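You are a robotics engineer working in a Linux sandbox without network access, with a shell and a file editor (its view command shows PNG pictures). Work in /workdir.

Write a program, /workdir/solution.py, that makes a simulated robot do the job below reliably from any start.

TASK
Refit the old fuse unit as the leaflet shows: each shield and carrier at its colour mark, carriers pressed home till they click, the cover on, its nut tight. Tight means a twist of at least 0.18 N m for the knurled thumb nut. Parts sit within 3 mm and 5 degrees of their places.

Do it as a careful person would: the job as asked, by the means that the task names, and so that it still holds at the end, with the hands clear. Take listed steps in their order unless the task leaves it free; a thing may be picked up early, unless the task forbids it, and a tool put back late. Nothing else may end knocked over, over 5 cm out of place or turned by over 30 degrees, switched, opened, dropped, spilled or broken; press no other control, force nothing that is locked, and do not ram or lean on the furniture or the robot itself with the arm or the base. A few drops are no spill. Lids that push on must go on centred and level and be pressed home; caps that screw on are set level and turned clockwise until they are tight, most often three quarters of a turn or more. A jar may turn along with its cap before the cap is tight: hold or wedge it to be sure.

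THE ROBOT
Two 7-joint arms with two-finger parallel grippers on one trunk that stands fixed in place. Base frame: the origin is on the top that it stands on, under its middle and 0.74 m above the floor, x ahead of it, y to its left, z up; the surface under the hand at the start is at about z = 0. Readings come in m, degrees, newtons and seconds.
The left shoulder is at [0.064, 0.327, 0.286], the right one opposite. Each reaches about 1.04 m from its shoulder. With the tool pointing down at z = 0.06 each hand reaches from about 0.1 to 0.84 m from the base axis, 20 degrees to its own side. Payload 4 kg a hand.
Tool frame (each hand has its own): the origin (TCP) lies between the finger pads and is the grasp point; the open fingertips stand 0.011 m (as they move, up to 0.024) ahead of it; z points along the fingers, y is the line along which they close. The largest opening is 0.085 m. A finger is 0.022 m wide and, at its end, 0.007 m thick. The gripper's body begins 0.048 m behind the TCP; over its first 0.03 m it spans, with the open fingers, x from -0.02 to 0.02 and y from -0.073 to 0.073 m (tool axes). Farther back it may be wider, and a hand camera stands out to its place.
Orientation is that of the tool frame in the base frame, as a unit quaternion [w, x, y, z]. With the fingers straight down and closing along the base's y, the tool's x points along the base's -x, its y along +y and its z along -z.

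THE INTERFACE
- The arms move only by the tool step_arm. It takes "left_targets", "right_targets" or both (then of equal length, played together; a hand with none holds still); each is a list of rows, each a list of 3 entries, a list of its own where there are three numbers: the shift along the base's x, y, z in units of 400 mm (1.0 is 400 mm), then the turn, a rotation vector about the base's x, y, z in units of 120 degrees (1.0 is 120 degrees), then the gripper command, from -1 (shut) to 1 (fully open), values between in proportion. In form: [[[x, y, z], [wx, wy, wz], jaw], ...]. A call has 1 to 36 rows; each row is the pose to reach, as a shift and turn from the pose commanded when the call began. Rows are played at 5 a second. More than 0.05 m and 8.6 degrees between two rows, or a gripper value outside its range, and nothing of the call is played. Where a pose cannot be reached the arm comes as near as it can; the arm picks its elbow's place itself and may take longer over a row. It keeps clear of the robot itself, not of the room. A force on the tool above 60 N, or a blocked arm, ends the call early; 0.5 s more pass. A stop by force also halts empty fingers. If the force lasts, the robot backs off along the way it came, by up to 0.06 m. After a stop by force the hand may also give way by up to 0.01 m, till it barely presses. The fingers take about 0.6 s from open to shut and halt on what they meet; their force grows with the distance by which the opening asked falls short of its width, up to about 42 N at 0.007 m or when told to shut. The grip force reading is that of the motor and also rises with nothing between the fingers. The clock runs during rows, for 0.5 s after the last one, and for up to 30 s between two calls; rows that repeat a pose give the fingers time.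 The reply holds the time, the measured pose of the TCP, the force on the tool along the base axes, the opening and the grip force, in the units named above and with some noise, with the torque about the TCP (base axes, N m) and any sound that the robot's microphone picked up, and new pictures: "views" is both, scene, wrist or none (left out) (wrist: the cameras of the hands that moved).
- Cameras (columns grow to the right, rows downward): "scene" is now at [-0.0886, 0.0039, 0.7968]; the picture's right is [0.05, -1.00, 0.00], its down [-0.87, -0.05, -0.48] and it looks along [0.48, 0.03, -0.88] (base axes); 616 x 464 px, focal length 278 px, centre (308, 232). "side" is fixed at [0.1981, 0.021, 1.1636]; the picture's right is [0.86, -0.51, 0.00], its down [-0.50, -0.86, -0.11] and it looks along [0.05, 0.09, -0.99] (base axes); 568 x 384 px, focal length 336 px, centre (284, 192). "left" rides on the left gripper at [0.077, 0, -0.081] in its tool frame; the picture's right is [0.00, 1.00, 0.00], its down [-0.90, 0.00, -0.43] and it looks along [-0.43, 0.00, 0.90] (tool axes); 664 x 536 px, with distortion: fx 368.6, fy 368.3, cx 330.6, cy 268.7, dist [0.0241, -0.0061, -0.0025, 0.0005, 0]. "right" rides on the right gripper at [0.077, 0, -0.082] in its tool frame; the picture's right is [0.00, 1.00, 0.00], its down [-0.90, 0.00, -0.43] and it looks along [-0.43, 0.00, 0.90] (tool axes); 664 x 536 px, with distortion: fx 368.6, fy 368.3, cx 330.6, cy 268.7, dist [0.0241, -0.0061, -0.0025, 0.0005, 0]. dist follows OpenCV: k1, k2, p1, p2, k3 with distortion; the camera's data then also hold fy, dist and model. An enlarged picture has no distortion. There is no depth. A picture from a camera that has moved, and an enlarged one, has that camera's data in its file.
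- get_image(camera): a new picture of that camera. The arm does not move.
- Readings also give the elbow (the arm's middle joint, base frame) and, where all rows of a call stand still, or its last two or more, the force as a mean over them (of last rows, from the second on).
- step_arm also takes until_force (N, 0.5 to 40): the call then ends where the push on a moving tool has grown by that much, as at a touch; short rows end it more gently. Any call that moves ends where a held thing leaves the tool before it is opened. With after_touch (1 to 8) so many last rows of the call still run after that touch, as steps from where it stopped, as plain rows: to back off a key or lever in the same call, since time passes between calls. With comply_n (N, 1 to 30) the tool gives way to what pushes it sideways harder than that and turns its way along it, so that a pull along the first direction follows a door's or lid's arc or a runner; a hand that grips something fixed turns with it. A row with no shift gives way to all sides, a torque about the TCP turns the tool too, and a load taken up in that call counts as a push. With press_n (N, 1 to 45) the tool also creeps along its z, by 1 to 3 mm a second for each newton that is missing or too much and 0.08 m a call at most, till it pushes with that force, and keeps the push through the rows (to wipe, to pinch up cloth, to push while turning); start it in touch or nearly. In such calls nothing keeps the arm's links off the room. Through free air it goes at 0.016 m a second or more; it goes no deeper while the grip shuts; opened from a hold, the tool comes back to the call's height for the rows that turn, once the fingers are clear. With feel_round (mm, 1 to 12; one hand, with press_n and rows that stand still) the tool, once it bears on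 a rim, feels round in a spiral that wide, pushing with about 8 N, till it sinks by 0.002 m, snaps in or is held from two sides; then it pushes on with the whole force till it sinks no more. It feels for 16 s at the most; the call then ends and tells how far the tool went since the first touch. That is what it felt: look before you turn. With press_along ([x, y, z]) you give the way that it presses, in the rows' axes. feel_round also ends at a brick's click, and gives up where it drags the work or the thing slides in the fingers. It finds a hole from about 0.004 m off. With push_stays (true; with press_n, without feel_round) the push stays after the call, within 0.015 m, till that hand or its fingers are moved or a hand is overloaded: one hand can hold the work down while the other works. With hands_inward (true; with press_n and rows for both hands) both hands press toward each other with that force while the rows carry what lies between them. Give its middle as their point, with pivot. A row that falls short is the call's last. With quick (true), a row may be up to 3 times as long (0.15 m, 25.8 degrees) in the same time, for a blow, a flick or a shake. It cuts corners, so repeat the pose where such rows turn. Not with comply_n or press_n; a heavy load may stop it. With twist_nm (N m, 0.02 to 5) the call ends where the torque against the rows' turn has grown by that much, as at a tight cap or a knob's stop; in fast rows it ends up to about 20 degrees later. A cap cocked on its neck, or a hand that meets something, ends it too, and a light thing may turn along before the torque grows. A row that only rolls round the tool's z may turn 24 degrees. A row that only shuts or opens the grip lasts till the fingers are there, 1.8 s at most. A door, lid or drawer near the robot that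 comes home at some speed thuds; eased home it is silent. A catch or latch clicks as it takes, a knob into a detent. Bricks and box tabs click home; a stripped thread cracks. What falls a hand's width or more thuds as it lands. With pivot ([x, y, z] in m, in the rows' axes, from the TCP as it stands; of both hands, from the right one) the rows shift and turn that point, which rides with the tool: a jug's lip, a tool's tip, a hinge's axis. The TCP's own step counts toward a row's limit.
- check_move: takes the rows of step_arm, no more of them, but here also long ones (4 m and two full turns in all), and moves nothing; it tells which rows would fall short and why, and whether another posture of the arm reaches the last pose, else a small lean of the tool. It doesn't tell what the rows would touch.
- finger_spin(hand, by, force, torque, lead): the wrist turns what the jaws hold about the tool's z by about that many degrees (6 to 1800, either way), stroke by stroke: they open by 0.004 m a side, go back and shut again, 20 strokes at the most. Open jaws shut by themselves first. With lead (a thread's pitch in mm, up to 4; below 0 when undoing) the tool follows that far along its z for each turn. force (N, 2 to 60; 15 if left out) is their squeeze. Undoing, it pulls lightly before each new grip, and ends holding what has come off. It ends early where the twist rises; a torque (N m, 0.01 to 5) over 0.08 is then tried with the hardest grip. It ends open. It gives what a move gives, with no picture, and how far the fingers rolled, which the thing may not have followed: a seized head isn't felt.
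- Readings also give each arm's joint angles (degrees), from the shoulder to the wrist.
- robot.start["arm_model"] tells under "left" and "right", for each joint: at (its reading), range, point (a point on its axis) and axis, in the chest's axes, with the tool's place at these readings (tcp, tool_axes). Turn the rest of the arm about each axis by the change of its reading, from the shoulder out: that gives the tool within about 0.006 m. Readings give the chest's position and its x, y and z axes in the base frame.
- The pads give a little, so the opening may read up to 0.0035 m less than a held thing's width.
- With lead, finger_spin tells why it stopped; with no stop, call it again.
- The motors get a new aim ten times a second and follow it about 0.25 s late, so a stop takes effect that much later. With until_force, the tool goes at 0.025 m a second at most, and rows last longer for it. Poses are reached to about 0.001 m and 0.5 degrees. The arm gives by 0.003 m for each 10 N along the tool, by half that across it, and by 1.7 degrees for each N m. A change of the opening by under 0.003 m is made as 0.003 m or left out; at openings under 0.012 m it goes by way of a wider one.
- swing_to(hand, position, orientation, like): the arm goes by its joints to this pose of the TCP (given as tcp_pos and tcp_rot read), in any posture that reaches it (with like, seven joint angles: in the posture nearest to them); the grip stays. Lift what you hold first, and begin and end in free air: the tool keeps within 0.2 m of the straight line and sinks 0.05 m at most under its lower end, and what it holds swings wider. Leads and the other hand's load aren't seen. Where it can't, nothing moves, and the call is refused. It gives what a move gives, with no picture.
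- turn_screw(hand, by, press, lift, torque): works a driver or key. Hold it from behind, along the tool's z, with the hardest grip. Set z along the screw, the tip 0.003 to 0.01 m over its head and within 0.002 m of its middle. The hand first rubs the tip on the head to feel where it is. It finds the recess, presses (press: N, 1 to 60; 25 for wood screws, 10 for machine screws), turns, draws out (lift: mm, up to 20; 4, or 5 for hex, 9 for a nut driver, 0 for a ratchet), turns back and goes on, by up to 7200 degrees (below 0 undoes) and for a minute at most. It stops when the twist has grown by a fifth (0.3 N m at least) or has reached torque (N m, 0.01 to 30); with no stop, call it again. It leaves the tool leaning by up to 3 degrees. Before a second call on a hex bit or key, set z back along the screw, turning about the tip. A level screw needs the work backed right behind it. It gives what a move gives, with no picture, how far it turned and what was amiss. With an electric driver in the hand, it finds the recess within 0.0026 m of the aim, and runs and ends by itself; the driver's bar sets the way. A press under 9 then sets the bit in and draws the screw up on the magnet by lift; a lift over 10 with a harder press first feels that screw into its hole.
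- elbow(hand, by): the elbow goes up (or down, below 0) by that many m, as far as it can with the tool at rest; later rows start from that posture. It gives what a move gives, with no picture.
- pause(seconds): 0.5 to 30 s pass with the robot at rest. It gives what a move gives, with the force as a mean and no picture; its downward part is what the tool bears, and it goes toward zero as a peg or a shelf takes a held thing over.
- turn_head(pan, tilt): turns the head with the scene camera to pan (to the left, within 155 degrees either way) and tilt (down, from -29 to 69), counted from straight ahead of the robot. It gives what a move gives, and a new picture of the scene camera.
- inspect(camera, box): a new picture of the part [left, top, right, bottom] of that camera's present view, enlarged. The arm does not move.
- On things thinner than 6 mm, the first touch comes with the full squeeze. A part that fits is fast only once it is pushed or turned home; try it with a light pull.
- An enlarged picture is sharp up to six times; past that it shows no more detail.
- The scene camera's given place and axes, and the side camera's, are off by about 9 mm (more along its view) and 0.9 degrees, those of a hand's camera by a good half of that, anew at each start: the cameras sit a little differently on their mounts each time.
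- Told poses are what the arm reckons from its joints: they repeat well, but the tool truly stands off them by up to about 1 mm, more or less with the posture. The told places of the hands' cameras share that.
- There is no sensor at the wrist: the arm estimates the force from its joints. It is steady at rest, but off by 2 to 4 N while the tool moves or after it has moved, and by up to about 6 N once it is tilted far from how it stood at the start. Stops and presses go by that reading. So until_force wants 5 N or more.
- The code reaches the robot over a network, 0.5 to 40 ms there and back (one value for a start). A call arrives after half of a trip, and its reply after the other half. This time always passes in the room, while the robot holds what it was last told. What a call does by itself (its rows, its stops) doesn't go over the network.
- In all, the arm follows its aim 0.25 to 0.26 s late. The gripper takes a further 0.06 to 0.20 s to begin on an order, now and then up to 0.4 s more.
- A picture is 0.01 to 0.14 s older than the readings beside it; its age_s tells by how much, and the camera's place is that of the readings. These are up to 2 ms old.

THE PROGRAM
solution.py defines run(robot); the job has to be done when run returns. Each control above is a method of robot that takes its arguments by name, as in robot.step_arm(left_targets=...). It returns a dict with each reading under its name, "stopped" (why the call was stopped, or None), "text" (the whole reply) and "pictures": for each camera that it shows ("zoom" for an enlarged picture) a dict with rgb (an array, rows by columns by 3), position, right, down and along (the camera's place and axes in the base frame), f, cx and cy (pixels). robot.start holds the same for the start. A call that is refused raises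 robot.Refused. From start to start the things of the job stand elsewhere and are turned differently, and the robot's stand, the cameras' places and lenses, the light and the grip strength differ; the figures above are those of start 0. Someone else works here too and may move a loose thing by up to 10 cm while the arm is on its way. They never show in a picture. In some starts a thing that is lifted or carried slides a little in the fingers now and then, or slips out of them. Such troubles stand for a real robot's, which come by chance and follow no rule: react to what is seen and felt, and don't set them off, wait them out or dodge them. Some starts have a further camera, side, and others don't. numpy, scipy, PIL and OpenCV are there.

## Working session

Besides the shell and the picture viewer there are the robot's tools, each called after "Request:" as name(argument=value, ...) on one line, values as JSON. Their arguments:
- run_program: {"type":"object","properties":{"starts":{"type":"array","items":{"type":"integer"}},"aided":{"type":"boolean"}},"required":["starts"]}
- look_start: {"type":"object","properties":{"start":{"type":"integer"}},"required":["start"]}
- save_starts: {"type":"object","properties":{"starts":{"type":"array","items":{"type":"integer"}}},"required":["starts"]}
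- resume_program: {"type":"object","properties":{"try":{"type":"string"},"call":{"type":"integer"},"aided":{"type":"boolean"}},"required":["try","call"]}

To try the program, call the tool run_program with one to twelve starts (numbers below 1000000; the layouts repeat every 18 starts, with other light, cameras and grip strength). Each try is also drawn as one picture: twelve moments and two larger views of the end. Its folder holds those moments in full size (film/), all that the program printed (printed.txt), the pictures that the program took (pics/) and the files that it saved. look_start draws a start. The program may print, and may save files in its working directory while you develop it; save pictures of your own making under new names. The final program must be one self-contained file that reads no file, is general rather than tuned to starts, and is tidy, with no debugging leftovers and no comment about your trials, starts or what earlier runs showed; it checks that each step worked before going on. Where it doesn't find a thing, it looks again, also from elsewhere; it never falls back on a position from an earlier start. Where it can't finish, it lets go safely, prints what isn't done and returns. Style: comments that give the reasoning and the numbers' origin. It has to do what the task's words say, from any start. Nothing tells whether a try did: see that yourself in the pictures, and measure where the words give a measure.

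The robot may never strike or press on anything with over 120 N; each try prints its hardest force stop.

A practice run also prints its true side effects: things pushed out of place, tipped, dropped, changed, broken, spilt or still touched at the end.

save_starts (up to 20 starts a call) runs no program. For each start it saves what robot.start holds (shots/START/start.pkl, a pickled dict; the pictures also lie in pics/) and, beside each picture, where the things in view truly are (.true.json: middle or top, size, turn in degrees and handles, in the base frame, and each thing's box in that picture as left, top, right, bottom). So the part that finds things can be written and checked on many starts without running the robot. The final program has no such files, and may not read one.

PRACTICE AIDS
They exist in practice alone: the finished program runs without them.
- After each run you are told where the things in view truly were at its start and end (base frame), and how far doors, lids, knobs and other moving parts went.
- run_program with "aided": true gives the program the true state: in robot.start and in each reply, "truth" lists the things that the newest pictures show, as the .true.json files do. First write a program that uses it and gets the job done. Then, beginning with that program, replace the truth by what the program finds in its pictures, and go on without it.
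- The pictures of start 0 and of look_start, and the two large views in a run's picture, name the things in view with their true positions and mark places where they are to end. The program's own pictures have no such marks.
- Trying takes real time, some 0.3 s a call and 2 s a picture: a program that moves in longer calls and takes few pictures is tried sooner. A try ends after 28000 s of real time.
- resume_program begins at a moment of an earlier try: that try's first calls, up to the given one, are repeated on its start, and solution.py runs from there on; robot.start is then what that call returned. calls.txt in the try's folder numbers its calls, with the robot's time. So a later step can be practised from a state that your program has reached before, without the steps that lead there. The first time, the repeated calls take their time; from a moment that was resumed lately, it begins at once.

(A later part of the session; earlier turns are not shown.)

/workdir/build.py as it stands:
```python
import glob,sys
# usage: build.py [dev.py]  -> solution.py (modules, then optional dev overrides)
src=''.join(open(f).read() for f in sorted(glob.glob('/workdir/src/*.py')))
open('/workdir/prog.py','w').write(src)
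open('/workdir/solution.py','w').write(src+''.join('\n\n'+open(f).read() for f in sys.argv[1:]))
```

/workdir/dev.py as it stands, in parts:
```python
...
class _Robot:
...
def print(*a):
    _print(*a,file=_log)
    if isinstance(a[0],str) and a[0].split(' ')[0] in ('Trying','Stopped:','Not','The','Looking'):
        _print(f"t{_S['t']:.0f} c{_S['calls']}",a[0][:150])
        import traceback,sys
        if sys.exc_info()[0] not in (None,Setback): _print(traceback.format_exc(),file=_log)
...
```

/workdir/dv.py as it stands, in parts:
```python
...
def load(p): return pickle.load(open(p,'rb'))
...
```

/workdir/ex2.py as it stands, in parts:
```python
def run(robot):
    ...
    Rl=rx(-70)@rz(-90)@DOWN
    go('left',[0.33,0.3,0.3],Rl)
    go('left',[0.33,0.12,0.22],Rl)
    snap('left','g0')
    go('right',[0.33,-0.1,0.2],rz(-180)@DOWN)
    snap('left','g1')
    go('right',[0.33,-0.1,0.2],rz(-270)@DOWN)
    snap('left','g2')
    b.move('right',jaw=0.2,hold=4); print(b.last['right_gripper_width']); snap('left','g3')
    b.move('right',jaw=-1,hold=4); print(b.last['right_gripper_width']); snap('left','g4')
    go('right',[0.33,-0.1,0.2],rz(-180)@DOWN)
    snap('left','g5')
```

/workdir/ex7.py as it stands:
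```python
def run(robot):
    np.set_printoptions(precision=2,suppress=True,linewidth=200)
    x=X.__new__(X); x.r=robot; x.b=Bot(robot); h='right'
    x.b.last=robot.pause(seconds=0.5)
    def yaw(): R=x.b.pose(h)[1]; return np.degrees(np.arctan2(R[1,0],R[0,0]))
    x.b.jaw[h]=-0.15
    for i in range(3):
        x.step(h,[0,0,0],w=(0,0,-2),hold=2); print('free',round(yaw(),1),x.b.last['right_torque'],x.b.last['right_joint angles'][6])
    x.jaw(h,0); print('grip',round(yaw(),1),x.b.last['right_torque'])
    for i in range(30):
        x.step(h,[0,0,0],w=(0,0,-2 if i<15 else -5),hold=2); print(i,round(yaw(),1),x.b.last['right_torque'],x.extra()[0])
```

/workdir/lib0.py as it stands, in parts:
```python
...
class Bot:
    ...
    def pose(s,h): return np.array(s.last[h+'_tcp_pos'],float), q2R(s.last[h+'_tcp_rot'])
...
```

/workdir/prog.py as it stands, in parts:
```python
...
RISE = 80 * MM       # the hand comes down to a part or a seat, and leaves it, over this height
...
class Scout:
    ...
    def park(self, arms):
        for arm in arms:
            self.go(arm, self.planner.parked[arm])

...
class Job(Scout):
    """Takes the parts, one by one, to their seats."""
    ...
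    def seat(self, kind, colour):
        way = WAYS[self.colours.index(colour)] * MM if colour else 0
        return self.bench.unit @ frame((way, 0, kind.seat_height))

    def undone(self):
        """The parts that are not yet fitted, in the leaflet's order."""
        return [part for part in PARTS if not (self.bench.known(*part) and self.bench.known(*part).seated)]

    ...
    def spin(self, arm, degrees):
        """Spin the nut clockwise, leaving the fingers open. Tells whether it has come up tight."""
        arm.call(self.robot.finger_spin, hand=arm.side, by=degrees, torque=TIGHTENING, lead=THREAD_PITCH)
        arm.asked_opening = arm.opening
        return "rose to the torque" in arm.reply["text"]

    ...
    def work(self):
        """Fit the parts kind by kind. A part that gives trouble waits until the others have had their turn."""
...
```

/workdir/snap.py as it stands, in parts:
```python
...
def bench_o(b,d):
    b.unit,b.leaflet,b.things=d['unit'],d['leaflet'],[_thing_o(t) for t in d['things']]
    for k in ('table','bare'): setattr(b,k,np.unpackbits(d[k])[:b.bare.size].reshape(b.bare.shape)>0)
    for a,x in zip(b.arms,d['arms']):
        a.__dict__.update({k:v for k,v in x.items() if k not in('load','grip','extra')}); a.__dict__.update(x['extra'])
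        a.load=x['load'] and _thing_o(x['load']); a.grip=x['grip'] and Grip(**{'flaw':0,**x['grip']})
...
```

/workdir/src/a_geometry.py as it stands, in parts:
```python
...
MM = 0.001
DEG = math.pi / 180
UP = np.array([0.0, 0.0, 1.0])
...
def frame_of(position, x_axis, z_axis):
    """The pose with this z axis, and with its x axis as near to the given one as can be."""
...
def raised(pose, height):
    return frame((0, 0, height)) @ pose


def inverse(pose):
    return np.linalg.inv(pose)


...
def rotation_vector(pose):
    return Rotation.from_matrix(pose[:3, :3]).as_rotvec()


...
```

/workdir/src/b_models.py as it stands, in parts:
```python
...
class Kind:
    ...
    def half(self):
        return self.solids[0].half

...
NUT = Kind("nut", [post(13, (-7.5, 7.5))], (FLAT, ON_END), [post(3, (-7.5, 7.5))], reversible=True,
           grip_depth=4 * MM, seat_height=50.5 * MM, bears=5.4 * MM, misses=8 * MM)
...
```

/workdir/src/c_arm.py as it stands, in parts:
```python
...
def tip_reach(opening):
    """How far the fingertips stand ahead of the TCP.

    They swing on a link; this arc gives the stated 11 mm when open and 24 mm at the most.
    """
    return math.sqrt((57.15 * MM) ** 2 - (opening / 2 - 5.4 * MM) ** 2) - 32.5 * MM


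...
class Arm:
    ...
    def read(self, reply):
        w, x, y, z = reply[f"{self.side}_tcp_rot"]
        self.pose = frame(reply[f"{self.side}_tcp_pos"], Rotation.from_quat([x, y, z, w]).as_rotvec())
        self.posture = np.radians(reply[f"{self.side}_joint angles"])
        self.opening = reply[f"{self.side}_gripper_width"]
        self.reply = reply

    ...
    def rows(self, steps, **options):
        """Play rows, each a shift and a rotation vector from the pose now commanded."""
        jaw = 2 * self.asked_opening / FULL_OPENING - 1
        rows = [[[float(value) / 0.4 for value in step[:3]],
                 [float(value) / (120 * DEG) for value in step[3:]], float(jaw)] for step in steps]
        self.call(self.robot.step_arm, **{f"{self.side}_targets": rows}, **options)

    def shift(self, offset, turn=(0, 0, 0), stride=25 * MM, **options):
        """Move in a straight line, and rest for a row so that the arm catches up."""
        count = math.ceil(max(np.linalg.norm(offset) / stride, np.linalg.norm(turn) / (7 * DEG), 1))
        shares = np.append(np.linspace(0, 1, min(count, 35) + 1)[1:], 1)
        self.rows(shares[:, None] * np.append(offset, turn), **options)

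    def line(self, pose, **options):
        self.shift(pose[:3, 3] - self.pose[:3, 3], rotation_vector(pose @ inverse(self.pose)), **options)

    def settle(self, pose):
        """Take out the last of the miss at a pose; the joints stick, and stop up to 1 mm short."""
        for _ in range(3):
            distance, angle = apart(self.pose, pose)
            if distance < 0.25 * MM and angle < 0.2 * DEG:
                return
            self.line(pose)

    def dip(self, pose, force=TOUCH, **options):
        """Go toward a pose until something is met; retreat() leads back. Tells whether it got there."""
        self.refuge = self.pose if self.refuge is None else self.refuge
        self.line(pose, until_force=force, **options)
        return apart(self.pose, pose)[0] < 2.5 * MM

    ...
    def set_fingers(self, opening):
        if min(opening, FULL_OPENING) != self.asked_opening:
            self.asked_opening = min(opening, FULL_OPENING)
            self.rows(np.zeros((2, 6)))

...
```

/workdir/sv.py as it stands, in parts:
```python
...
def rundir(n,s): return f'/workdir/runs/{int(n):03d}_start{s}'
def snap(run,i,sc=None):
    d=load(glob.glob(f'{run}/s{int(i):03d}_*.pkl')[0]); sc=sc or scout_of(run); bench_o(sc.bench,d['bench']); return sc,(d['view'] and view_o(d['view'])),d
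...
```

Request:
run_program(starts=[0,5,7], aided=true)

```text
start 0: the program ran to its end; ended at 547 s after 184 calls; force stops 0; side effects: none; picture: runs/013_start0/film.png
truly, at the start (base frame, m): fuse shield middle [0.135, 0.265, 0.006], turned -104.0 degrees; fuse shield middle [0.326, 0.444, 0.006], turned -92.0 degrees; fuse shield middle [0.221, 0.324, 0.006], turned -173.0 degrees; fuse shield middle [0.371, 0.304, 0.006], turned -113.0 degrees; fuse shield middle [0.186, 0.497, 0.006], turned -147.0 degrees; fuse shield middle [0.288, 0.314, 0.006], turned -85.0 degrees; fuse cover middle [0.507, 0.412, 0.029], turned -12.0 degrees; fuse carrier middle [0.421, -0.265, 0.026], turned -87.0 degrees; fuse carrier middle [0.1, -0.052, 0.011], turned 116.0 degrees; fuse carrier middle [0.424, -0.318, 0.026], turned -87.0 degrees; fuse carrier middle [0.339, -0.27, 0.026], turned -87.0 degrees; fuse carrier middle [0.135, -0.195, 0.011], turned -26.0 degrees; fuse carrier middle [0.418, -0.213, 0.026], turned -87.0 degrees; knurled thumb nut middle [0.196, -0.419, 0.008], turned -61.0 degrees; fuse unit leaflet middle [0.564, 0.055, 0.133], turned -98.0 degrees; carrier holder middle [0.38, -0.268, 0.011], turned -87.0 degrees
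truly, at the end (base frame, m): fuse shield middle [0.135, 0.265, 0.006], turned -104.0 degrees; fuse shield middle [0.326, 0.444, 0.006], turned -92.0 degrees; fuse shield middle [0.221, 0.324, 0.006], turned -173.0 degrees; fuse shield middle [0.371, 0.304, 0.006], turned -113.0 degrees; fuse shield middle [0.186, 0.497, 0.006], turned -147.0 degrees; fuse shield middle [0.288, 0.314, 0.006], turned -85.0 degrees; fuse cover middle [0.295, 0.075, 0.071], turned -90.0 degrees; fuse carrier middle [0.421, -0.265, 0.026], turned -87.0 degrees; fuse carrier middle [0.1, -0.052, 0.011], turned 116.0 degrees; fuse carrier middle [0.424, -0.318, 0.026], turned -87.0 degrees; fuse carrier middle [0.339, -0.27, 0.026], turned -87.0 degrees; fuse carrier middle [0.135, -0.195, 0.011], turned -26.0 degrees; fuse carrier middle [0.418, -0.213, 0.026], turned -87.0 degrees; knurled thumb nut middle [0.295, 0.075, 0.093], turned 107.0 degrees
t146 c74 Trying again: no way to take the nut
t146 c75 Trying again: no way to take the nut
t547 c184 The fuse unit is refitted.
real 607 cpu 226 sim 547.0

start 5: the program ran to its end; ended at 483 s after 154 calls; force stops 0; side effects: none; picture: runs/013_start5/film.png
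truly, at the start (base frame, m): fuse shield middle [0.132, -0.032, 0.006], turned -120.0 degrees; fuse shield middle [0.246, 0.093, 0.006], turned -171.0 degrees; fuse shield middle [0.205, 0.004, 0.006], turned 173.0 degrees; fuse shield middle [0.354, 0.002, 0.006], turned -24.0 degrees; fuse shield middle [0.079, 0.092, 0.006], turned -103.0 degrees; fuse shield middle [0.316, 0.106, 0.006], turned -98.0 degrees; fuse cover middle [0.442, 0.065, 0.029], turned -85.0 degrees; fuse carrier middle [0.475, -0.552, 0.011], turned 17.0 degrees; fuse carrier middle [0.083, -0.485, 0.011], turned 169.0 degrees; fuse carrier middle [0.455, -0.658, 0.011], turned -14.0 degrees; fuse carrier middle [0.264, -0.558, 0.026], turned -90.0 degrees; fuse carrier middle [0.264, -0.611, 0.026], turned -90.0 degrees; fuse carrier middle [0.358, -0.457, 0.022], turned -76.0 degrees; knurled thumb nut middle [0.233, -0.761, 0.008], turned 51.0 degrees; carrier holder middle [0.305, -0.558, 0.011], turned -90.0 degrees; fuse unit leaflet middle [0.625, -0.223, 0.133], turned -91.0 degrees
truly, at the end (base frame, m): fuse shield middle [0.132, -0.032, 0.006], turned -120.0 degrees; fuse shield middle [0.246, 0.093, 0.006], turned -171.0 degrees; fuse shield middle [0.205, 0.004, 0.006], turned 173.0 degrees; fuse shield middle [0.354, 0.002, 0.006], turned -24.0 degrees; fuse shield middle [0.079, 0.092, 0.006], turned -103.0 degrees; fuse shield middle [0.316, 0.106, 0.006], turned -98.0 degrees; fuse cover middle [0.295, -0.224, 0.071], turned -90.0 degrees; fuse carrier middle [0.475, -0.552, 0.011], turned 17.0 degrees; fuse carrier middle [0.083, -0.485, 0.011], turned 169.0 degrees; fuse carrier middle [0.455, -0.658, 0.011], turned -14.0 degrees; fuse carrier middle [0.264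, -0.558, 0.026], turned -90.0 degrees; fuse carrier middle [0.264, -0.611, 0.026], turned -90.0 degrees; fuse carrier middle [0.358, -0.457, 0.022], turned -76.0 degrees; knurled thumb nut middle [0.295, -0.225, 0.093], turned 121.0 degrees; carrier holder middle [0.305, -0.558, 0.011], turned -90.0 degrees
t134 c74 Trying again: no way to take the nut
t134 c75 Trying again: no way to take the nut
t343 c120 Trying again: the fingers met something by the nut
t483 c154 The fuse unit is refitted.
real 635 cpu 270 sim 483.4

start 7: the program ran to its end; ended at 430 s after 143 calls; force stops 0; side effects: none; picture: runs/013_start7/film.png
truly, at the start (base frame, m): fuse shield middle [0.118, 0.076, 0.006], turned -64.0 degrees; fuse shield middle [0.359, 0.336, 0.006], turned -60.0 degrees; fuse shield middle [0.255, 0.193, 0.006], turned -82.0 degrees; fuse shield middle [0.228, 0.13, 0.006], turned -67.0 degrees; fuse shield middle [0.343, 0.241, 0.006], turned -11.0 degrees; fuse shield middle [0.394, 0.112, 0.006], turned -12.0 degrees; fuse cover middle [0.551, 0.194, 0.029], turned -46.0 degrees; fuse carrier middle [0.363, -0.459, 0.026], turned -90.0 degrees; fuse carrier middle [0.226, -0.384, 0.011], turned 36.0 degrees; fuse carrier middle [0.318, -0.593, 0.011], turned 49.0 degrees; fuse carrier middle [0.199, -0.611, 0.011], turned -2.0 degrees; fuse carrier middle [0.363, -0.406, 0.026], turned -90.0 degrees; fuse unit leaflet middle [0.538, -0.323, 0.133], turned -90.0 degrees; carrier holder middle [0.322, -0.46, 0.011], turned -90.0 degrees
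truly, at the end (base frame, m): fuse shield middle [0.118, 0.076, 0.006], turned -64.0 degrees; fuse shield middle [0.359, 0.336, 0.006], turned -60.0 degrees; fuse shield middle [0.255, 0.193, 0.006], turned -82.0 degrees; fuse shield middle [0.228, 0.13, 0.006], turned -67.0 degrees; fuse shield middle [0.343, 0.241, 0.006], turned -11.0 degrees; fuse shield middle [0.394, 0.112, 0.006], turned -12.0 degrees; fuse cover middle [0.296, -0.126, 0.071], turned -90.0 degrees; fuse carrier middle [0.363, -0.459, 0.026], turned -90.0 degrees; fuse carrier middle [0.226, -0.384, 0.011], turned 36.0 degrees; fuse carrier middle [0.318, -0.593, 0.011], turned 49.0 degrees; fuse carrier middle [0.149, -0.416, 0.011], turned -135.0 degrees; fuse carrier middle [0.199, -0.611, 0.011], turned -2.0 degrees; fuse carrier middle [0.363, -0.406, 0.026], turned -90.0 degrees; knurled thumb nut middle [0.295, -0.125, 0.093], turned 70.0 degrees
t219 c108 Trying again: the fingers met something by the nut
t430 c143 The fuse unit is refitted.
real 349 cpu 19 sim 430.2
```

```bash
cd /workdir && for s in 0 5 7; do echo "##### $s"; sed -n '/=== advance/,$p' runs/013_start$s/log.txt | grep -v "study [0-9.]*s *$" | cut -c1-230 | awk '!/ study /||NR<12'; done
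```

```text
##### 0
[s17 c41 t100] === advance  cover
[s18 c42 t100] glance lf[476.  72.] 0.1s .hoF(382,-267,10|0.73) .coF(510,414,20|0.81)
   plan .coF(510,414,20|0.81) left FINAL lean 0 w74 o85 flaw0.0 0.2s
[s19 c45 t108] study 0.2s .coF(507,412,21|0.80)
   plan .coF(507,412,21|0.80) left FINAL lean 0 w74 o85 flaw0.0 0.2s
[s20 c54 t120] glance lf[476.  72.] 0.1s .hoF(382,-267,10|0.72)
[s21 c58 t126]   load cover shift [ 0.1  0.  -0.3] [-0.3  0.4 -0.3] share 0.71 3 w 0.074
   lower gap -0.8 off [-0.2  0.2 -0.8] [ 0.1  0.  -0.1] F [ 0.4 -2.7  5.3] t 135.5
   let go left [ 0.2 -0.2 20.7]
[s22 c68 t139]   check [ 0.5  0.2 -0.3] [-0.2 -0.4  0.2] 0.68
   PRESS cover -0.7
[s23 c73 t146] === advance  nut
[s24 c74 t146] glance lf[224.  56.] 0.1s .hoF(382,-267,10|0.68)
[s25 c74 t146] NO PLAN .nuF(197,-419,7|0.76) 88s
Trying again: no way to take the nut
[s26 c74 t146] === advance  nut
[s27 c75 t146] glance lf[224.  48.] 0.1s .hoF(382,-267,10|0.64)
[s28 c75 t146] NO PLAN .nuF(197,-419,7|0.76) 97s
Trying again: no way to take the nut
[s29 c79 t214] glance lf[476.  72.] 0.1s .hoF(382,-267,10|0.72)
[s36 c85 t214] === advance  nut
[s37 c86 t214] glance lf[476.  72.] 0.1s .hoF(382,-267,9|0.72)
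   plan .nuF(197,-419,7|0.76) left stage [ 220.  -260.     7.5] lean 10 w26 o48 flaw0.0 1.5s
   plan .nuF(196,-419,7|1.00) left stage [140.   60.    7.5] lean 10 w26 o48 flaw0.0 1.7s
[s39 c102 t250] glance lf[224.  56.] 0.1s .hoF(382,-267,9|0.68)
[s40 c106 t257]   load nut shift [-4.  -0.1  3.5] [ 0.  -2.3 -0. ] share 0.78 151 w 0.0253
   lower gap -3.9 off [ 0.9 -0.1 -3.9] [ 0.1  0.  -0.2] F [-0.1 -1.2  4.3] t 268.3
   let go left [  16.1 -155.4  -38.4]
[s41 c120 t282] glance lf[476.  72.] 0.1s .hoF(382,-267,9|0.71)
[s48 c126 t282] === advance  nut
[s49 c127 t282] glance lf[476.  72.] 0.1s .hoF(382,-268,9|0.72)
   plan .nuF(140,59,4|1.00) right FINAL lean 0 w26 o48 flaw0.7 0.6s
   plan .nuF(138,61,7|0.69) right FINAL lean 0 w26 o48 flaw0.0 0.5s
[s51 c142 t314] glance lf[660. 120.] 0.1s .hoF(382,-268,9|0.49)
[s52 c145 t319]   load nut shift [ 0.1  0.4 -0.3] [-0.  -0.3  0. ] share 0.71 3 w 0.0255
   unit [ 0.5 -0.  -0.8] [ 0.1 -0.  -0.3]
   stopped: in row 5 (right hand): the force on the tool changed by as much as was asked step_arm c 151
   lower gap 6.5 off [-0.2  0.1  6.5] [0.2 0.2 0.3] F [ 0.2 -1.6  8.5] t 329.1
   call {'by': 360, 'torque': 0.25, 'lead': 0.8} z 118.3-> [294.8  75.  117.8] [ 1.9  0.2 -0.7] [-0.02, -0.02, 0.0] ['fingers rolled: 360.0', 'strokes: 4']
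[s53 c155 t363]   check [ 0.2 -0.6  3.7] [-0.2 -0.1 -0. ] 0.84
   call {'by': 1080, 'torque': 0.25, 'lead': 0.8} z 113.4-> [295.2  74.9 111.3] [ 1.   0.8 -0.5] [-0.18, 0.0, -0.11] ['fingers rolled: 870.0', 'strokes: 6']
   call {'by': 1080, 'torque': 0.25, 'lead': 0.8} z 113.7-> [295.6  75.4 110.6] [ 1.5 -0.9 -0.2] [0.18, 0.05, -0.05] ['fingers rolled: 870.0', 'strokes: 6']
   stopped: t at the wrist rose to the torque asked for finger_spin c 172
   call {'by': 1080, 'torque': 0.25, 'lead': 0.8} z 113.2-> [295.   74.9 113. ] [ 2.  -1.  -0.2] [0.03, 0.18, 0.08] ['fingers rolled: 42.0', 'strokes: 2']
   PRESS nut -0.6
The fuse unit is refitted.
##### 5
[s17 c41 t88] === advance  cover
[s18 c42 t88] glance lf[ 536. -224.] 0.1s .hoF(308,-558,10|0.51) .coF(444,67,20|0.85)
   plan .coF(444,67,20|0.85) right FINAL lean 0 w74 o85 flaw0.0 0.1s
[s19 c46 t97] study 0.6s .coF(442,65,21|0.77) yw.shF(316,106,6|0.95)
   plan .coF(442,65,21|0.77) right FINAL lean 0 w74 o85 flaw0.0 0.2s
[s20 c55 t109] glance lf[ 536. -232.] 0.0s 
[s21 c58 t113]   load cover shift [-0.8 -0.1  0.5] [ 0.2 -0.2  0.3] share 0.66 3 w 0.074
   lower gap -1.1 off [-0.1 -0.  -1.1] [ 0.1 -0.1 -0.2] F [-2.  -1.4  9.4] t 123.2
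   let go right [ 0.1  0.  20.4]
[s22 c68 t126]   check [-0.3 -0.1 -0.6] [-0.2 -0.  -0.2] 0.64
   PRESS cover -0.7
[s23 c73 t134] === advance  nut
[s24 c74 t134] glance lf[ 224. -244.] 0.0s .hoF(308,-558,10|0.10)
[s25 c74 t134] NO PLAN .nuF(233,-761,7|0.66) 118s
Trying again: no way to take the nut
[s26 c74 t134] === advance  nut
[s27 c75 t134] glance lf[ 224. -244.] 0.0s .hoF(307,-558,10|0.10)
[s28 c75 t134] NO PLAN .nuF(233,-761,7|0.66) 122s
Trying again: no way to take the nut
[s29 c78 t200] glance lf[ 536. -224.] 0.1s .hoF(308,-558,10|0.50)
[s36 c84 t200] === advance  nut
[s37 c85 t200] glance lf[ 536. -220.] 0.1s .hoF(308,-558,10|0.50)
   plan .nuF(233,-761,7|0.66) right FINAL lean 0 w26 o48 flaw0.0 0.5s
   plan .nuF(233,-761,7|0.55) right FINAL lean 0 w26 o48 flaw0.0 0.5s
[s39 c99 t223] glance lf[ 536. -224.] 0.1s .hoF(308,-558,10|0.51)
[s40 c102 t229]   load nut shift [0.1 0.  0.5] [ 0.  -0.5  0. ] share 0.69 3 w 0.0241
   unit [-0.5 -0.2 -0.8] [-0.1  0.  -0.2]
   stopped: in row 4 (right hand): the force on the tool changed by as much as was asked step_arm c 108
   lower gap 6.1 off [-0.8  0.   6.1] [-0.3 -0.1 -0.4] F [ 0.7 -3.5  8. ] t 238.7
   call {'by': 360, 'torque': 0.25, 'lead': 0.8} z 117.9-> [ 294.9 -224.9  116.7] [ 0.1 -0.6  1.5] [0.21, 0.0, -0.05] ['fingers rolled: 360.0', 'strokes: 3']
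[s41 c112 t268]   check [ 0.1 -1.3  3. ] [-0.2 -0.1 -0.4] 0.86
   call {'by': 1080, 'torque': 0.25, 'lead': 0.8} z 112.6-> [ 294.9 -224.6  110.6] [ 0.4 -1.3  0.3] [0.25, 0.0, 0.05] ['fingers rolled: 980.0', 'strokes: 6']
Trying again: the fingers met something by the nut
[s42 c125 t357] glance lf[ 536. -224.] 0.0s .hoF(308,-558,10|0.49)
[s49 c131 t357] === advance  nut
[s50 c132 t357] glance lf[ 536. -220.] 0.0s .hoF(308,-558,10|0.51)
   plan .nuF(295,-225,98|0.55) right FINAL lean 0 w26 o48 flaw0.0 0.8s
[s51 c136 t371]   check [-0.1 -0.7  1.4] [-0.1 -0.1  0.9] 0.81
   stopped: t at the wrist rose to the torque asked for finger_spin c 143
   call {'by': 1080, 'torque': 0.25, 'lead': 0.8} z 113.5-> [ 294.8 -224.8  111.8] [ 1.3 -1.4  1.4] [0.13, 0.23, -0.08] ['fingers rolled: 820.0', 'strokes: 8']
   PRESS nut 0.1
The fuse unit is refitted.
##### 7
[s17 c43 t97] === advance  cover
[s18 c44 t97] glance lf[ 448. -324.] 0.1s .hoF(325,-459,10|0.83) .coF(554,196,20|0.85)
   plan .coF(552,195,20|0.82) left FINAL lean 0 w74 o85 flaw0.0 0.3s
[s19 c48 t107] study 0.4s .coF(551,194,21|0.71) yw.shF(394,112,6|0.90)
   plan .coF(551,194,21|0.71) left FINAL lean 0 w74 o85 flaw0.0 0.3s
[s20 c57 t119] glance lf[ 448. -324.] 0.1s .hoF(325,-459,10|0.82)
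[s21 c61 t124]   load cover shift [ 0.5 -0.2  0.2] [-0.1 -0.1 -0.1] share 0.65 3 w 0.074
   lower gap -1.1 off [-1.2 -0.6 -1.1] [ 0.1  0.1 -0.1] F [-2.2 -2.5  5.5] t 134.1
   let go left [ 1.2  0.6 20.4]
[s22 c71 t137]   check [-0.1  0.2 -1. ] [-0.9 -0.1 -0.1] 0.69
   PRESS cover -0.6
[s23 c76 t145] === advance  nut
[s24 c77 t145] glance lf[ 448. -324.] 0.1s .hoF(325,-459,10|0.82)
   plan .nuF(271,-682,7|0.79) right FINAL lean 0 w26 o48 flaw0.0 0.5s
   plan .nuF(271,-682,7|0.69) right FINAL lean 0 w26 o48 flaw0.0 0.7s
[s26 c92 t172] glance lf[ 448. -324.] 0.1s .hoF(325,-459,10|0.83)
[s27 c95 t178]   load nut shift [-0.9 -0.1  0.5] [-0.  -0.6  0. ] share 0.66 3 w 0.0252
   unit [ 0.8  0.4 -0.9] [-0.1  0.1 -0. ]
   stopped: in row 3 (right hand): the force on the tool changed by as much as was asked step_arm c 101
   lower gap 6.6 off [1.  1.6 6.6] [-0.   0.  -1.3] F [ 0.7 -2.8  8.3] t 187.9
   call {'by': 360, 'torque': 0.25, 'lead': 0.8} z 118.8-> [ 294.5 -124.8  117.3] [-0.6 -0.1 -0.4] [-0.13, -0.09, -0.01] ['fingers rolled: 360.0', 'strokes: 3']
[s28 c105 t215]   check [-0.8 -1.4  5.9] [ 0.1 -0.1 -0.1] 0.78
Trying again: the fingers met something by the nut
[s29 c109 t220] === advance  nut
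[s30 c110 t220] glance lf[ 448. -328.] 0.0s .hoF(326,-459,10|0.61)
   plan .nuF(296,-125,98|0.69) right FINAL lean 0 w26 o48 flaw0.0 0.9s
[s31 c114 t227]   check [ 0.  -0.6  4.9] [ 0.2  0.1 -0.2] 0.76
   call {'by': 1080, 'torque': 0.25, 'lead': 0.8} z 112.8-> [ 294.7 -124.8  110.3] [-1.8  0.7 -0.5] [-0.22, -0.24, -0.28] ['fingers rolled: 770.0', 'strokes: 5']
   call {'by': 1080, 'torque': 0.25, 'lead': 0.8} z 113.5-> [ 294.4 -124.6  111.7] [-1.4 -0.5 -0.6] [-0.06, -0.22, -0.05] ['fingers rolled: 770.0', 'strokes: 5']
   stopped: t at the wrist rose to the torque asked for finger_spin c 131
   call {'by': 1080, 'torque': 0.25, 'lead': 0.8} z 113.9-> [ 294.4 -124.1  112.8] [-0.8  0.5  0. ] [-0.19, -0.3, -0.29] ['fingers rolled: 283.0', 'strokes: 4']
   PRESS nut -0.1
The fuse unit is refitted.
```

```bash
cd /workdir && ls runs/013_start7 | grep -v "^s0"; sed -n '100,112p' runs/013_start7/calls.txt | cut -c1-400; sed -n '113,121p' runs/013_start5/calls.txt | cut -c1-400; export OMP_NUM_THREADS=1; python3 - <<'E'
from sv import *
for r,s,i in ((13,7,28),(13,7,29),(13,5,41),(13,5,42)):
    sc,v,d=snap(rundir(r,s),i)
    for a in sc.arms[1:]: print(i,a.pose[:3,3]*1e3,np.degrees(a.posture),a.opening,a.asked_opening, np.degrees(a.chain.limits).T)
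E
```

```text
calls.txt
film
film.png
log.txt
pics
printed.txt
solution.py
start.pkl
100 185.4 s step_arm
101 186.6 s step_arm
102 187.9 s step_arm
103 211.5 s finger_spin
104 214.6 s step_arm
105 214.6 s get_image
106 215.6 s step_arm
107 216.6 s step_arm
108 219.2 s step_arm
109 220.5 s step_arm
110 220.5 s get_image
111 222.7 s step_arm
112 223.6 s swing_to
113 269.5 s step_arm
114 270.4 s step_arm
115 274.3 s step_arm
116 275.2 s step_arm
117 276.1 s step_arm
118 277.0 s step_arm
119 341.9 s finger_spin
120 343.4 s step_arm
121 344.1 s step_arm
28 [ 294.66 -126.08  149.54] [  85.3   85.1  130.5  126.8  -60.3  117.5 -175.7] 0.0372 0.0372 [[-175. -126. -175.    2. -175. -117. -175.]
 [ 175.  126.  175.  145.  175.  117.  175.]]
29 [ 295.1 -128.8  171.2] [  84.7   81.8  131.5  124.6  -57.5  117.8 -174.8] 0.04 0.04 [[-175. -126. -175.    2. -175. -117. -175.]
 [ 175.  126.  175.  145.  175.  117.  175.]]
41 [ 294.94 -225.02  191.73] [ 70.8   1.5  49.  129.8  -1.4  48.6   8.7] 0.036 0.036 [[-175. -126. -175.    2. -175. -117. -175.]
 [ 175.  126.  175.  145.  175.  117.  175.]]
42 [  69.5 -700.   340.3] [-86.1   8.3   3.2  91.3  -0.6  80.6  -0.8] 0.036 0.036 [[-175. -126. -175.    2. -175. -117. -175.]
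 [ 175.  126.  175.  145.  175.  117.  175.]]
```

```bash
cd /workdir && cat > mkres.py <<'E'
# mkres.py run start snap  -> res.py : restores the Job from a snapshot when resuming (dev only)
import sys,glob,pickle,base64,zlib
run=f'/workdir/runs/{int(sys.argv[1]):03d}_start{sys.argv[2]}'; i=int(sys.argv[3])
d=pickle.load(open(glob.glob(f'{run}/s{i:03d}_*.pkl')[0],'rb')); d['view']=None; d['truth']=None
adv=[f for f in sorted(glob.glob(f'{run}/s*_advance.pkl'))][0]; a=pickle.load(open(adv,'rb'))
st=pickle.load(open(f'{run}/start.pkl','rb')); st.pop('truth',None)
blob=base64.b64encode(zlib.compress(pickle.dumps((d,st,a['colours'],a['head'])))).decode()
open('/workdir/res.py','w').write(f'''
import base64 as _b64, zlib as _zl
_D,_ST,_COL,_HEAD=_pk.loads(_zl.decompress(_b64.b64decode("{blob}")))
def _resume(robot):
    r=_Robot(robot); r.start=_ST; j=Job(r); bench_o(j.bench,_D['bench']); j.colours,j.head_correction=_COL,_HEAD
    rep=r.pause(seconds=0.5)
    for a in j.arms: a.read(rep)
    return j
def _body(j): j.work(); j.park(j.arms); print("The end",j.undone() and len(j.undone()))
def run(robot):
    import traceback
    try: _body(_resume(robot))
    except Exception: _print(traceback.format_exc()[-900:])
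''')
print('resume at call',d['calls'],'t',d['t'])
E
cat > x1.py <<'E'
def _body(j):
    arm=j.arms[1]; seat=j.seat(NUT,'')
    def rep(tag):
        r=arm.reply; _print(tag,np.degrees(arm.posture).round(),(arm.pose[:3,3]*1e3).round(1),'T',r['right_torque'],'w',r['right_gripper_width'],r['right_grip_force'],r.get('fingers rolled'),r.get('strokes'),(r.get('stopped') or '')[-30:],r.get('heard') or '')
    rep('start')
    tips = seat[:3, 3] + (4.5 * MM - NUT.half[2]) * UP
    tool = frame_of(tips + tip_reach(2 * NUT.half[0]) * UP, arm.pose[:3, 0], -UP)
    arm.set_fingers(0.04); arm.line(raised(tool,RISE)); arm.dip(tool); arm.settle(tool); rep('down')
    for k in range(5):
        t=j.spin(arm,1080); rep('spin')
        if k==0: _print(arm.reply['text'][-700:])
        back=rotation_vector(tool@inverse(arm.pose))[2]/DEG
        _print('   back',round(back))
        if t: break
        arm.line(frame_of(tool[:3,3],arm.pose[:3,0],-UP)); rep('centred')
    for k in range(2):
        j.spin(arm,360); rep('again')
    arm.rows(np.zeros((4,6))); rep('rest')
    for k in range(3):
        arm.set_fingers(0); arm.rows(np.zeros((4,6))); rep('shut')
        for d in (5,5,10):
            arm.shift((0,0,0),(0,0,-d*DEG)); arm.rows(np.zeros((4,6))); rep(f'turn{d}')
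        arm.set_fingers(0.036); arm.rows(np.zeros((4,6))); rep('open')
        if k: arm.shift((0,0,0),(0,0,20*DEG)); arm.rows(np.zeros((4,6))); rep('back')
E
python3 mkres.py 13 5 41 && python3 build.py snap.py dev.py res.py x1.py; sed -n '108,114p' runs/013_start5/calls.txt
```

```text
resume at call 112 t 268.3
108 237.4 s step_arm
109 238.7 s step_arm
110 262.4 s finger_spin
111 268.3 s step_arm
112 268.3 s get_image
113 269.5 s step_arm
114 270.4 s step_arm
```

Request:
resume_program(try="runs/013_start5", call=112, aided=true)

```text
start 5: the program ran to its end; ended at 493 s after 49 calls; force stops 0; side effects: none; picture: runs/014_start5/film.png
truly, at the start (base frame, m): fuse shield middle [0.132, -0.032, 0.006], turned -120.0 degrees; fuse shield middle [0.246, 0.093, 0.006], turned -171.0 degrees; fuse shield middle [0.205, 0.004, 0.006], turned 173.0 degrees; fuse shield middle [0.354, 0.002, 0.006], turned -24.0 degrees; fuse shield middle [0.079, 0.092, 0.006], turned -103.0 degrees; fuse shield middle [0.316, 0.106, 0.006], turned -98.0 degrees; fuse cover middle [0.442, 0.065, 0.029], turned -85.0 degrees; fuse carrier middle [0.475, -0.552, 0.011], turned 17.0 degrees; fuse carrier middle [0.083, -0.485, 0.011], turned 169.0 degrees; fuse carrier middle [0.455, -0.658, 0.011], turned -14.0 degrees; fuse carrier middle [0.264, -0.558, 0.026], turned -90.0 degrees; fuse carrier middle [0.264, -0.611, 0.026], turned -90.0 degrees; fuse carrier middle [0.358, -0.457, 0.022], turned -76.0 degrees; knurled thumb nut middle [0.233, -0.761, 0.008], turned 51.0 degrees; carrier holder middle [0.305, -0.558, 0.011], turned -90.0 degrees; fuse unit leaflet middle [0.625, -0.223, 0.133], turned -91.0 degrees
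truly, at the end (base frame, m): fuse shield middle [0.132, -0.032, 0.006], turned -120.0 degrees; fuse shield middle [0.246, 0.093, 0.006], turned -171.0 degrees; fuse shield middle [0.205, 0.004, 0.006], turned 173.0 degrees; fuse shield middle [0.354, 0.002, 0.006], turned -24.0 degrees; fuse shield middle [0.079, 0.092, 0.006], turned -103.0 degrees; fuse shield middle [0.316, 0.106, 0.006], turned -98.0 degrees; fuse cover middle [0.295, -0.224, 0.071], turned -90.0 degrees; fuse carrier middle [0.475, -0.552, 0.011], turned 17.0 degrees; fuse carrier middle [0.083, -0.485, 0.011], turned 169.0 degrees; fuse carrier middle [0.455, -0.658, 0.011], turned -14.0 degrees; fuse carrier middle [0.264, -0.558, 0.026], turned -90.0 degrees; fuse carrier middle [0.264, -0.611, 0.026], turned -90.0 degrees; fuse carrier middle [0.358, -0.457, 0.022], turned -76.0 degrees; knurled thumb nut middle [0.295, -0.225, 0.093], turned 120.0 degrees; fuse unit leaflet middle [0.625, -0.223, 0.133], turned -91.0 degrees; carrier holder middle [0.305, -0.558, 0.011], turned -90.0 degrees
 
spin [ 80.  28.  76. 137. -41.  44. -73.] [ 295.1 -224.5  113.6] T [0.35, 0.09, 0.0] w 0.0364 0.0 95.0 3 t rose to the torque asked for 
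   back 128
again [ 81.  29.  78. 137. -42.  45. -79.] [ 295.2 -224.4  113.5] T [0.15, 0.18, 0.07] w 0.038 0.0 8.0 2 t rose to the torque asked for 
again [ 82.  30.  78. 137. -43.  45. -82.] [ 295.3 -224.2  113.4] T [0.35, 0.02, 0.14] w 0.036 0.1 1.0 2 t rose to the torque asked for 
rest [ 82.  30.  78. 137. -43.  45. -82.] [ 295.3 -224.2  113.4] T [0.31, 0.03, 0.17] w 0.036 0.1 None None  
shut [ 82.  30.  78. 137. -43.  45. -82.] [ 295.3 -224.2  113.4] T [0.42, 0.25, 0.14] w 0.0241 41.8 None None  
turn5 [ 82.  31.  80. 137. -44.  46. -85.] [ 295.4 -224.1  113.3] T [0.4, 0.38, 0.16] w 0.0241 41.9 None None  
turn5 [ 82.  32.  81. 137. -44.  47. -89.] [ 295.5 -224.1  113.3] T [0.16, 0.13, -0.01] w 0.0244 42.0 None None  
turn10 [ 83.  34.  83. 137. -46.  49. -96.] [ 295.8 -224.1  113.3] T [0.12, -0.34, 0.37] w 0.0244 41.5 None None  
open [ 83.  34.  83. 137. -46.  49. -96.] [ 295.3 -224.1  113.2] T [0.25, -0.1, -0.11] w 0.0364 0.0 None None  
shut [ 83.  34.  83. 137. -46.  49. -96.] [ 295.6 -224.4  113.2] T [0.16, -0.28, 0.49] w 0.0244 42.1 None None  
turn5 [  83.   35.   84.  137.  -47.   50. -100.] [ 295.9 -224.1  113.2] T [0.32, 0.04, 0.41] w 0.0252 42.0 None None  
turn5 [  83.   36.   86.  137.  -48.   51. -104.] [ 295.5 -224.4  113.1] T [0.43, 0.06, 0.0] w 0.0256 41.4 None None  
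turn10 [  84.   38.   88.  137.  -49.   54. -112.] [ 295.7 -224.5  113.1] T [0.07, 0.05, 0.14] w 0.026 41.8 None None  
open [  84.   38.   88.  137.  -49.   54. -112.] [ 295.7 -224.5  113.1] T [0.04, 0.09, -0.13] w 0.036 0.1 None None  
back [ 83.  34.  83. 137. -46.  49. -97.] [ 295.6 -224.1  113.3] T [0.12, 0.1, -0.06] w 0.036 0.0 None None  
shut [ 83.  34.  83. 137. -46.  49. -96.] [ 295.7 -224.1  113.4] T [0.02, -0.07, 0.44] w 0.0244 42.0 None None  
turn5 [  83.   35.   84.  137.  -47.   50. -100.] [ 296.  -224.   113.4] T [0.48, 0.26, 0.11] w 0.0252 42.1 None None  
turn5 [  83.   36.   85.  137.  -47.   52. -104.] [ 295.8 -224.3  113.3] T [0.22, 0.02, 0.46] w 0.0256 42.0 None None  
turn10 [  83.   38.   88.  137.  -49.   54. -111.] [ 295.9 -224.5  113.6] T [0.01, 0.35, -0.21] w 0.026 41.8 None None  
open [  83.   39.   88.  137.  -49.   55. -112.] [ 295.4 -224.5  113.4] T [0.02, 0.23, 0.0] w 0.036 0.0 None None  
back [ 83.  34.  84. 137. -46.  50. -97.] [ 295.7 -224.2  114. ] T [0.15, 0.13, 0.01] w 0.036 0.0 None None
```

```bash
cd /workdir && head -c 2500 runs/014_start5/printed.txt | cut -c1-250; cat runs/014_start5/calls.txt | head -30; cat > x1.py <<'E'
def _body(j):
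    arm=j.arms[1]; R=j.robot
    def meas(tag):
        T=np.array([R.pause(seconds=0.5)['right_torque'] for _ in range(24)])
        r=R.get_image(camera='right'); n=[t for t in r.get('truth',[]) if 'nut' in t['name']] if isinstance(r.get('truth'),list) else r.get('truth')
        _print(tag,'Tz %.3f sd %.2f'%(T[:,2].mean(),T[:,2].std()),'w',arm.opening,'roll %.1f'%(math.degrees(math.atan2(arm.pose[1,0],arm.pose[0,0]))),[{k:v for k,v in t.items() if k in('turn_deg','turn','yaw','turned')} or t for t in n][:1])
    meas('open')
    _print([R.pause(seconds=4)['right_torque'][2] for _ in range(5)])
    arm.asked_opening=0.036; arm.set_fingers(0); meas('shut')
    for d in (1,1,1,2,2,3,5,10):
        arm.shift((0,0,0),(0,0,-d*DEG)); meas(f'turn{d}')
    arm.set_fingers(0.036); meas('open')
E
python3 build.py snap.py dev.py res.py x1.py
```

```text
start [ 71.   2.  49. 130.  -1.  49.   9.] [ 295.7 -225.5  191.4] T [0.26, 0.06, -0.03] w 0.036 0.0 None None  
down [ 63.  17.  48. 137. -22.  34.  32.] [ 295.1 -224.9  113.9] T [0.24, 0.12, -0.05] w 0.04 0.0 None None  
spin [  82.   55.  103.  139.  -58.   72. -175.] [ 294.8 -225.3  110.6] T [0.05, 0.27, 0.02] w 0.036 0.1 980.0 6  
 -3.07, 0.27]
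left_torque: [0.49, 0.03, -0.03]
left_gripper_width: 0.0852
left_grip_force: 0.1
left_joint angles: [-85.2, 8.2, 3.9, 91.5, -0.5, 80.4, -0.9]
left_elbow: [0.0601, 0.3911, 0.7019]
right_tcp_pos: [0.2948, -0.2253, 0.1106]
right_tcp_rot: [0.003, 0.43, 0.903, 0.008]
right_ft_force: [0.9, -0.6, 0.7]
right_mean force: [0.97, -0.71, 0.66]
right_torque: [0.05, 0.27, 0.02]
right_gripper_width: 0.036
right_grip_force: 0.1
right_joint angles: [82.4, 55.0, 103.3, 139.0, -58.0, 72.2, -175.2]
right_elbow: [0.119, 0.013, 0.5218]
chest position: [0.0002, -0.0002, 0.2859]
chest axes: [[1.0, 0.0, 0.0], [0.0, 1.0, 0.0], [0.0, 0.0, 1.0]]
head pan, tilt: [0.0, 62.0]
fingers rolled: 980.0
strokes: 6
   back -100
centred [  82.   58.  105.  138.  -57.   76. -175.] [ 295.2 -224.7  113.9] T [0.03, -0.03, -0.01] w 0.036 0.1 None None  
spin [  82.   56.  104.  138.  -58.   74. -175.] [ 295.  -225.3  111.4] T [0.32, 0.31, -0.04] w 0.036 0.0 720.0 5  
   back -99
centred [  82.   58.  106.  138.  -57.   77. -175.] [ 295.2 -224.3  114.3] T [0.36, -0.03, 0.06] w 0.036 0.1 None None  
spin [ 80.  28.  76. 137. -41.  44. -73.] [ 295.1 -224.5  113.6] T [0.35, 0.09, 0.0] w 0.0364 0.0 95.0 3 t rose to the torque asked for 
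   back 128
again [ 81.  29.  78. 137. -42.  45. -79.] [ 295.2 -224.4  113.5] T [0.15, 0.18, 0.07] w 0.038 0.0 8.0 2 t rose to the torque asked for 
again [ 82.  30.  78. 137. -43.  45. -82.] [ 295.3 -224.2  113.4] T [0.35, 0.02, 0.14] w 0.036 0.1 1.0 2 t rose to the torque asked for 
rest [ 82.  30.  78. 137. -43.  45. -82.] [ 295.3 -224.2  113.4] T [0.31, 0.03, 0.17] w 0.036 0.1 None None  
shut [ 82.  30.  78. 137. -43.  45. -82.] [ 295.3 -224.2  113.4] T [0.42, 0.25, 0.14] w 0.0241 41.8 None None  
turn5 [ 82.  31.  80. 137. -44.  46. -85.] [ 295.4 -224.1  113.3] T [0.4, 0.38, 0.16] w 0.0241 41.9 None None  
turn5 [ 82.  32.  81. 137. -44.  47. -89.] [ 295.5 -224.1  113.3] T [0.16, 0.13, -0.01] w 0.0244 42.0 None None  
turn10 [ 83.  34.  83. 137. -46.  49. -96.] [ 295.8 -224.1  113.3] T [0.12, -0.34, 0.37] w 0.0244 41.5 None None  
open [ 83.  34.  83. 137. -46.  49. -96.] [ 295.3 -224.1  113.2] T [0.25, -0.1, -0.11] w 0.0
1 4.1 s swing_to
2 8.1 s swing_to
3 16.1 s swing_to
4 17.4 s turn_head
5 17.4 s get_image
6 18.6 s inspect
7 19.6 s swing_to
8 24.0 s swing_to
9 28.0 s swing_to
10 28.0 s get_image
11 28.9 s swing_to
12 34.1 s swing_to
13 34.1 s get_image
14 35.0 s swing_to
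15 40.1 s swing_to
16 40.1 s get_image
17 45.0 s swing_to
18 49.5 s swing_to
19 53.2 s swing_to
20 53.2 s get_image
21 54.1 s swing_to
22 58.1 s swing_to
23 58.1 s get_image
24 59.0 s swing_to
25 65.3 s swing_to
26 65.3 s get_image
27 66.2 s swing_to
28 74.1 s swing_to
29 74.1 s get_image
30 74.4 s inspect
```

```bash
cd /workdir && grep finger_spin runs/014_start5/calls.txt
```

```text
110 262.4 s finger_spin
120 342.5 s finger_spin
122 402.3 s finger_spin
124 427.4 s finger_spin
125 439.1 s finger_spin
126 450.4 s finger_spin
```

Request:
resume_program(try="runs/014_start5", call=126, aided=true)

```text
start 5: the program ran to its end; ended at 752 s after 291 calls; force stops 0; side effects: none; picture: runs/015_start5/film.png
truly, at the start (base frame, m): fuse shield middle [0.132, -0.032, 0.006], turned -120.0 degrees; fuse shield middle [0.246, 0.093, 0.006], turned -171.0 degrees; fuse shield middle [0.205, 0.004, 0.006], turned 173.0 degrees; fuse shield middle [0.354, 0.002, 0.006], turned -24.0 degrees; fuse shield middle [0.079, 0.092, 0.006], turned -103.0 degrees; fuse shield middle [0.316, 0.106, 0.006], turned -98.0 degrees; fuse cover middle [0.442, 0.065, 0.029], turned -85.0 degrees; fuse carrier middle [0.475, -0.552, 0.011], turned 17.0 degrees; fuse carrier middle [0.083, -0.485, 0.011], turned 169.0 degrees; fuse carrier middle [0.455, -0.658, 0.011], turned -14.0 degrees; fuse carrier middle [0.264, -0.558, 0.026], turned -90.0 degrees; fuse carrier middle [0.264, -0.611, 0.026], turned -90.0 degrees; fuse carrier middle [0.358, -0.457, 0.022], turned -76.0 degrees; knurled thumb nut middle [0.233, -0.761, 0.008], turned 51.0 degrees; carrier holder middle [0.305, -0.558, 0.011], turned -90.0 degrees; fuse unit leaflet middle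 [0.625, -0.223, 0.133], turned -91.0 degrees
truly, at the end (base frame, m): fuse shield middle [0.132, -0.032, 0.006], turned -120.0 degrees; fuse shield middle [0.246, 0.093, 0.006], turned -171.0 degrees; fuse shield middle [0.205, 0.004, 0.006], turned 173.0 degrees; fuse shield middle [0.354, 0.002, 0.006], turned -24.0 degrees; fuse shield middle [0.079, 0.092, 0.006], turned -103.0 degrees; fuse shield middle [0.316, 0.106, 0.006], turned -98.0 degrees; fuse cover middle [0.295, -0.224, 0.071], turned -90.0 degrees; fuse carrier middle [0.475, -0.552, 0.011], turned 17.0 degrees; fuse carrier middle [0.083, -0.485, 0.011], turned 169.0 degrees; fuse carrier middle [0.455, -0.658, 0.011], turned -14.0 degrees; fuse carrier middle [0.264, -0.558, 0.026], turned -90.0 degrees; fuse carrier middle [0.264, -0.611, 0.026], turned -90.0 degrees; fuse carrier middle [0.358, -0.457, 0.022], turned -76.0 degrees; knurled thumb nut middle [0.295, -0.225, 0.093], turned 121.0 degrees; fuse unit leaflet middle [0.625, -0.223, 0.133], turned -91.0 degrees; carrier holder middle [0.305, -0.558, 0.011], turned -90.0 degrees
open Tz 0.143 sd 0.01 w 0.036 roll -110.2 [{'yaw': 137.0}]
[0.14, 0.13, 0.15, 0.14, 0.13]
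shut Tz 0.102 sd 0.02 w 0.0241 roll -110.4 [{'yaw': 137.0}]
turn1 Tz 0.181 sd 0.04 w 0.0241 roll -110.9 [{'yaw': 137.0}]
turn1 Tz 0.234 sd 0.06 w 0.0241 roll -111.8 [{'yaw': 136.0}]
turn1 Tz 0.223 sd 0.08 w 0.0241 roll -112.7 [{'yaw': 135.0}]
turn2 Tz 0.200 sd 0.10 w 0.0241 roll -114.9 [{'yaw': 133.0}]
turn2 Tz 0.224 sd 0.13 w 0.0241 roll -116.5 [{'yaw': 131.0}]
turn3 Tz 0.142 sd 0.14 w 0.0241 roll -119.6 [{'yaw': 129.0}]
turn5 Tz 0.135 sd 0.17 w 0.0244 roll -124.5 [{'yaw': 124.0}]
turn10 Tz 0.289 sd 0.17 w 0.0252 roll -134.5 [{'yaw': 121.0}]
open Tz 0.009 sd 0.01 w 0.036 roll -135.3 [{'yaw': 121.0}]
```

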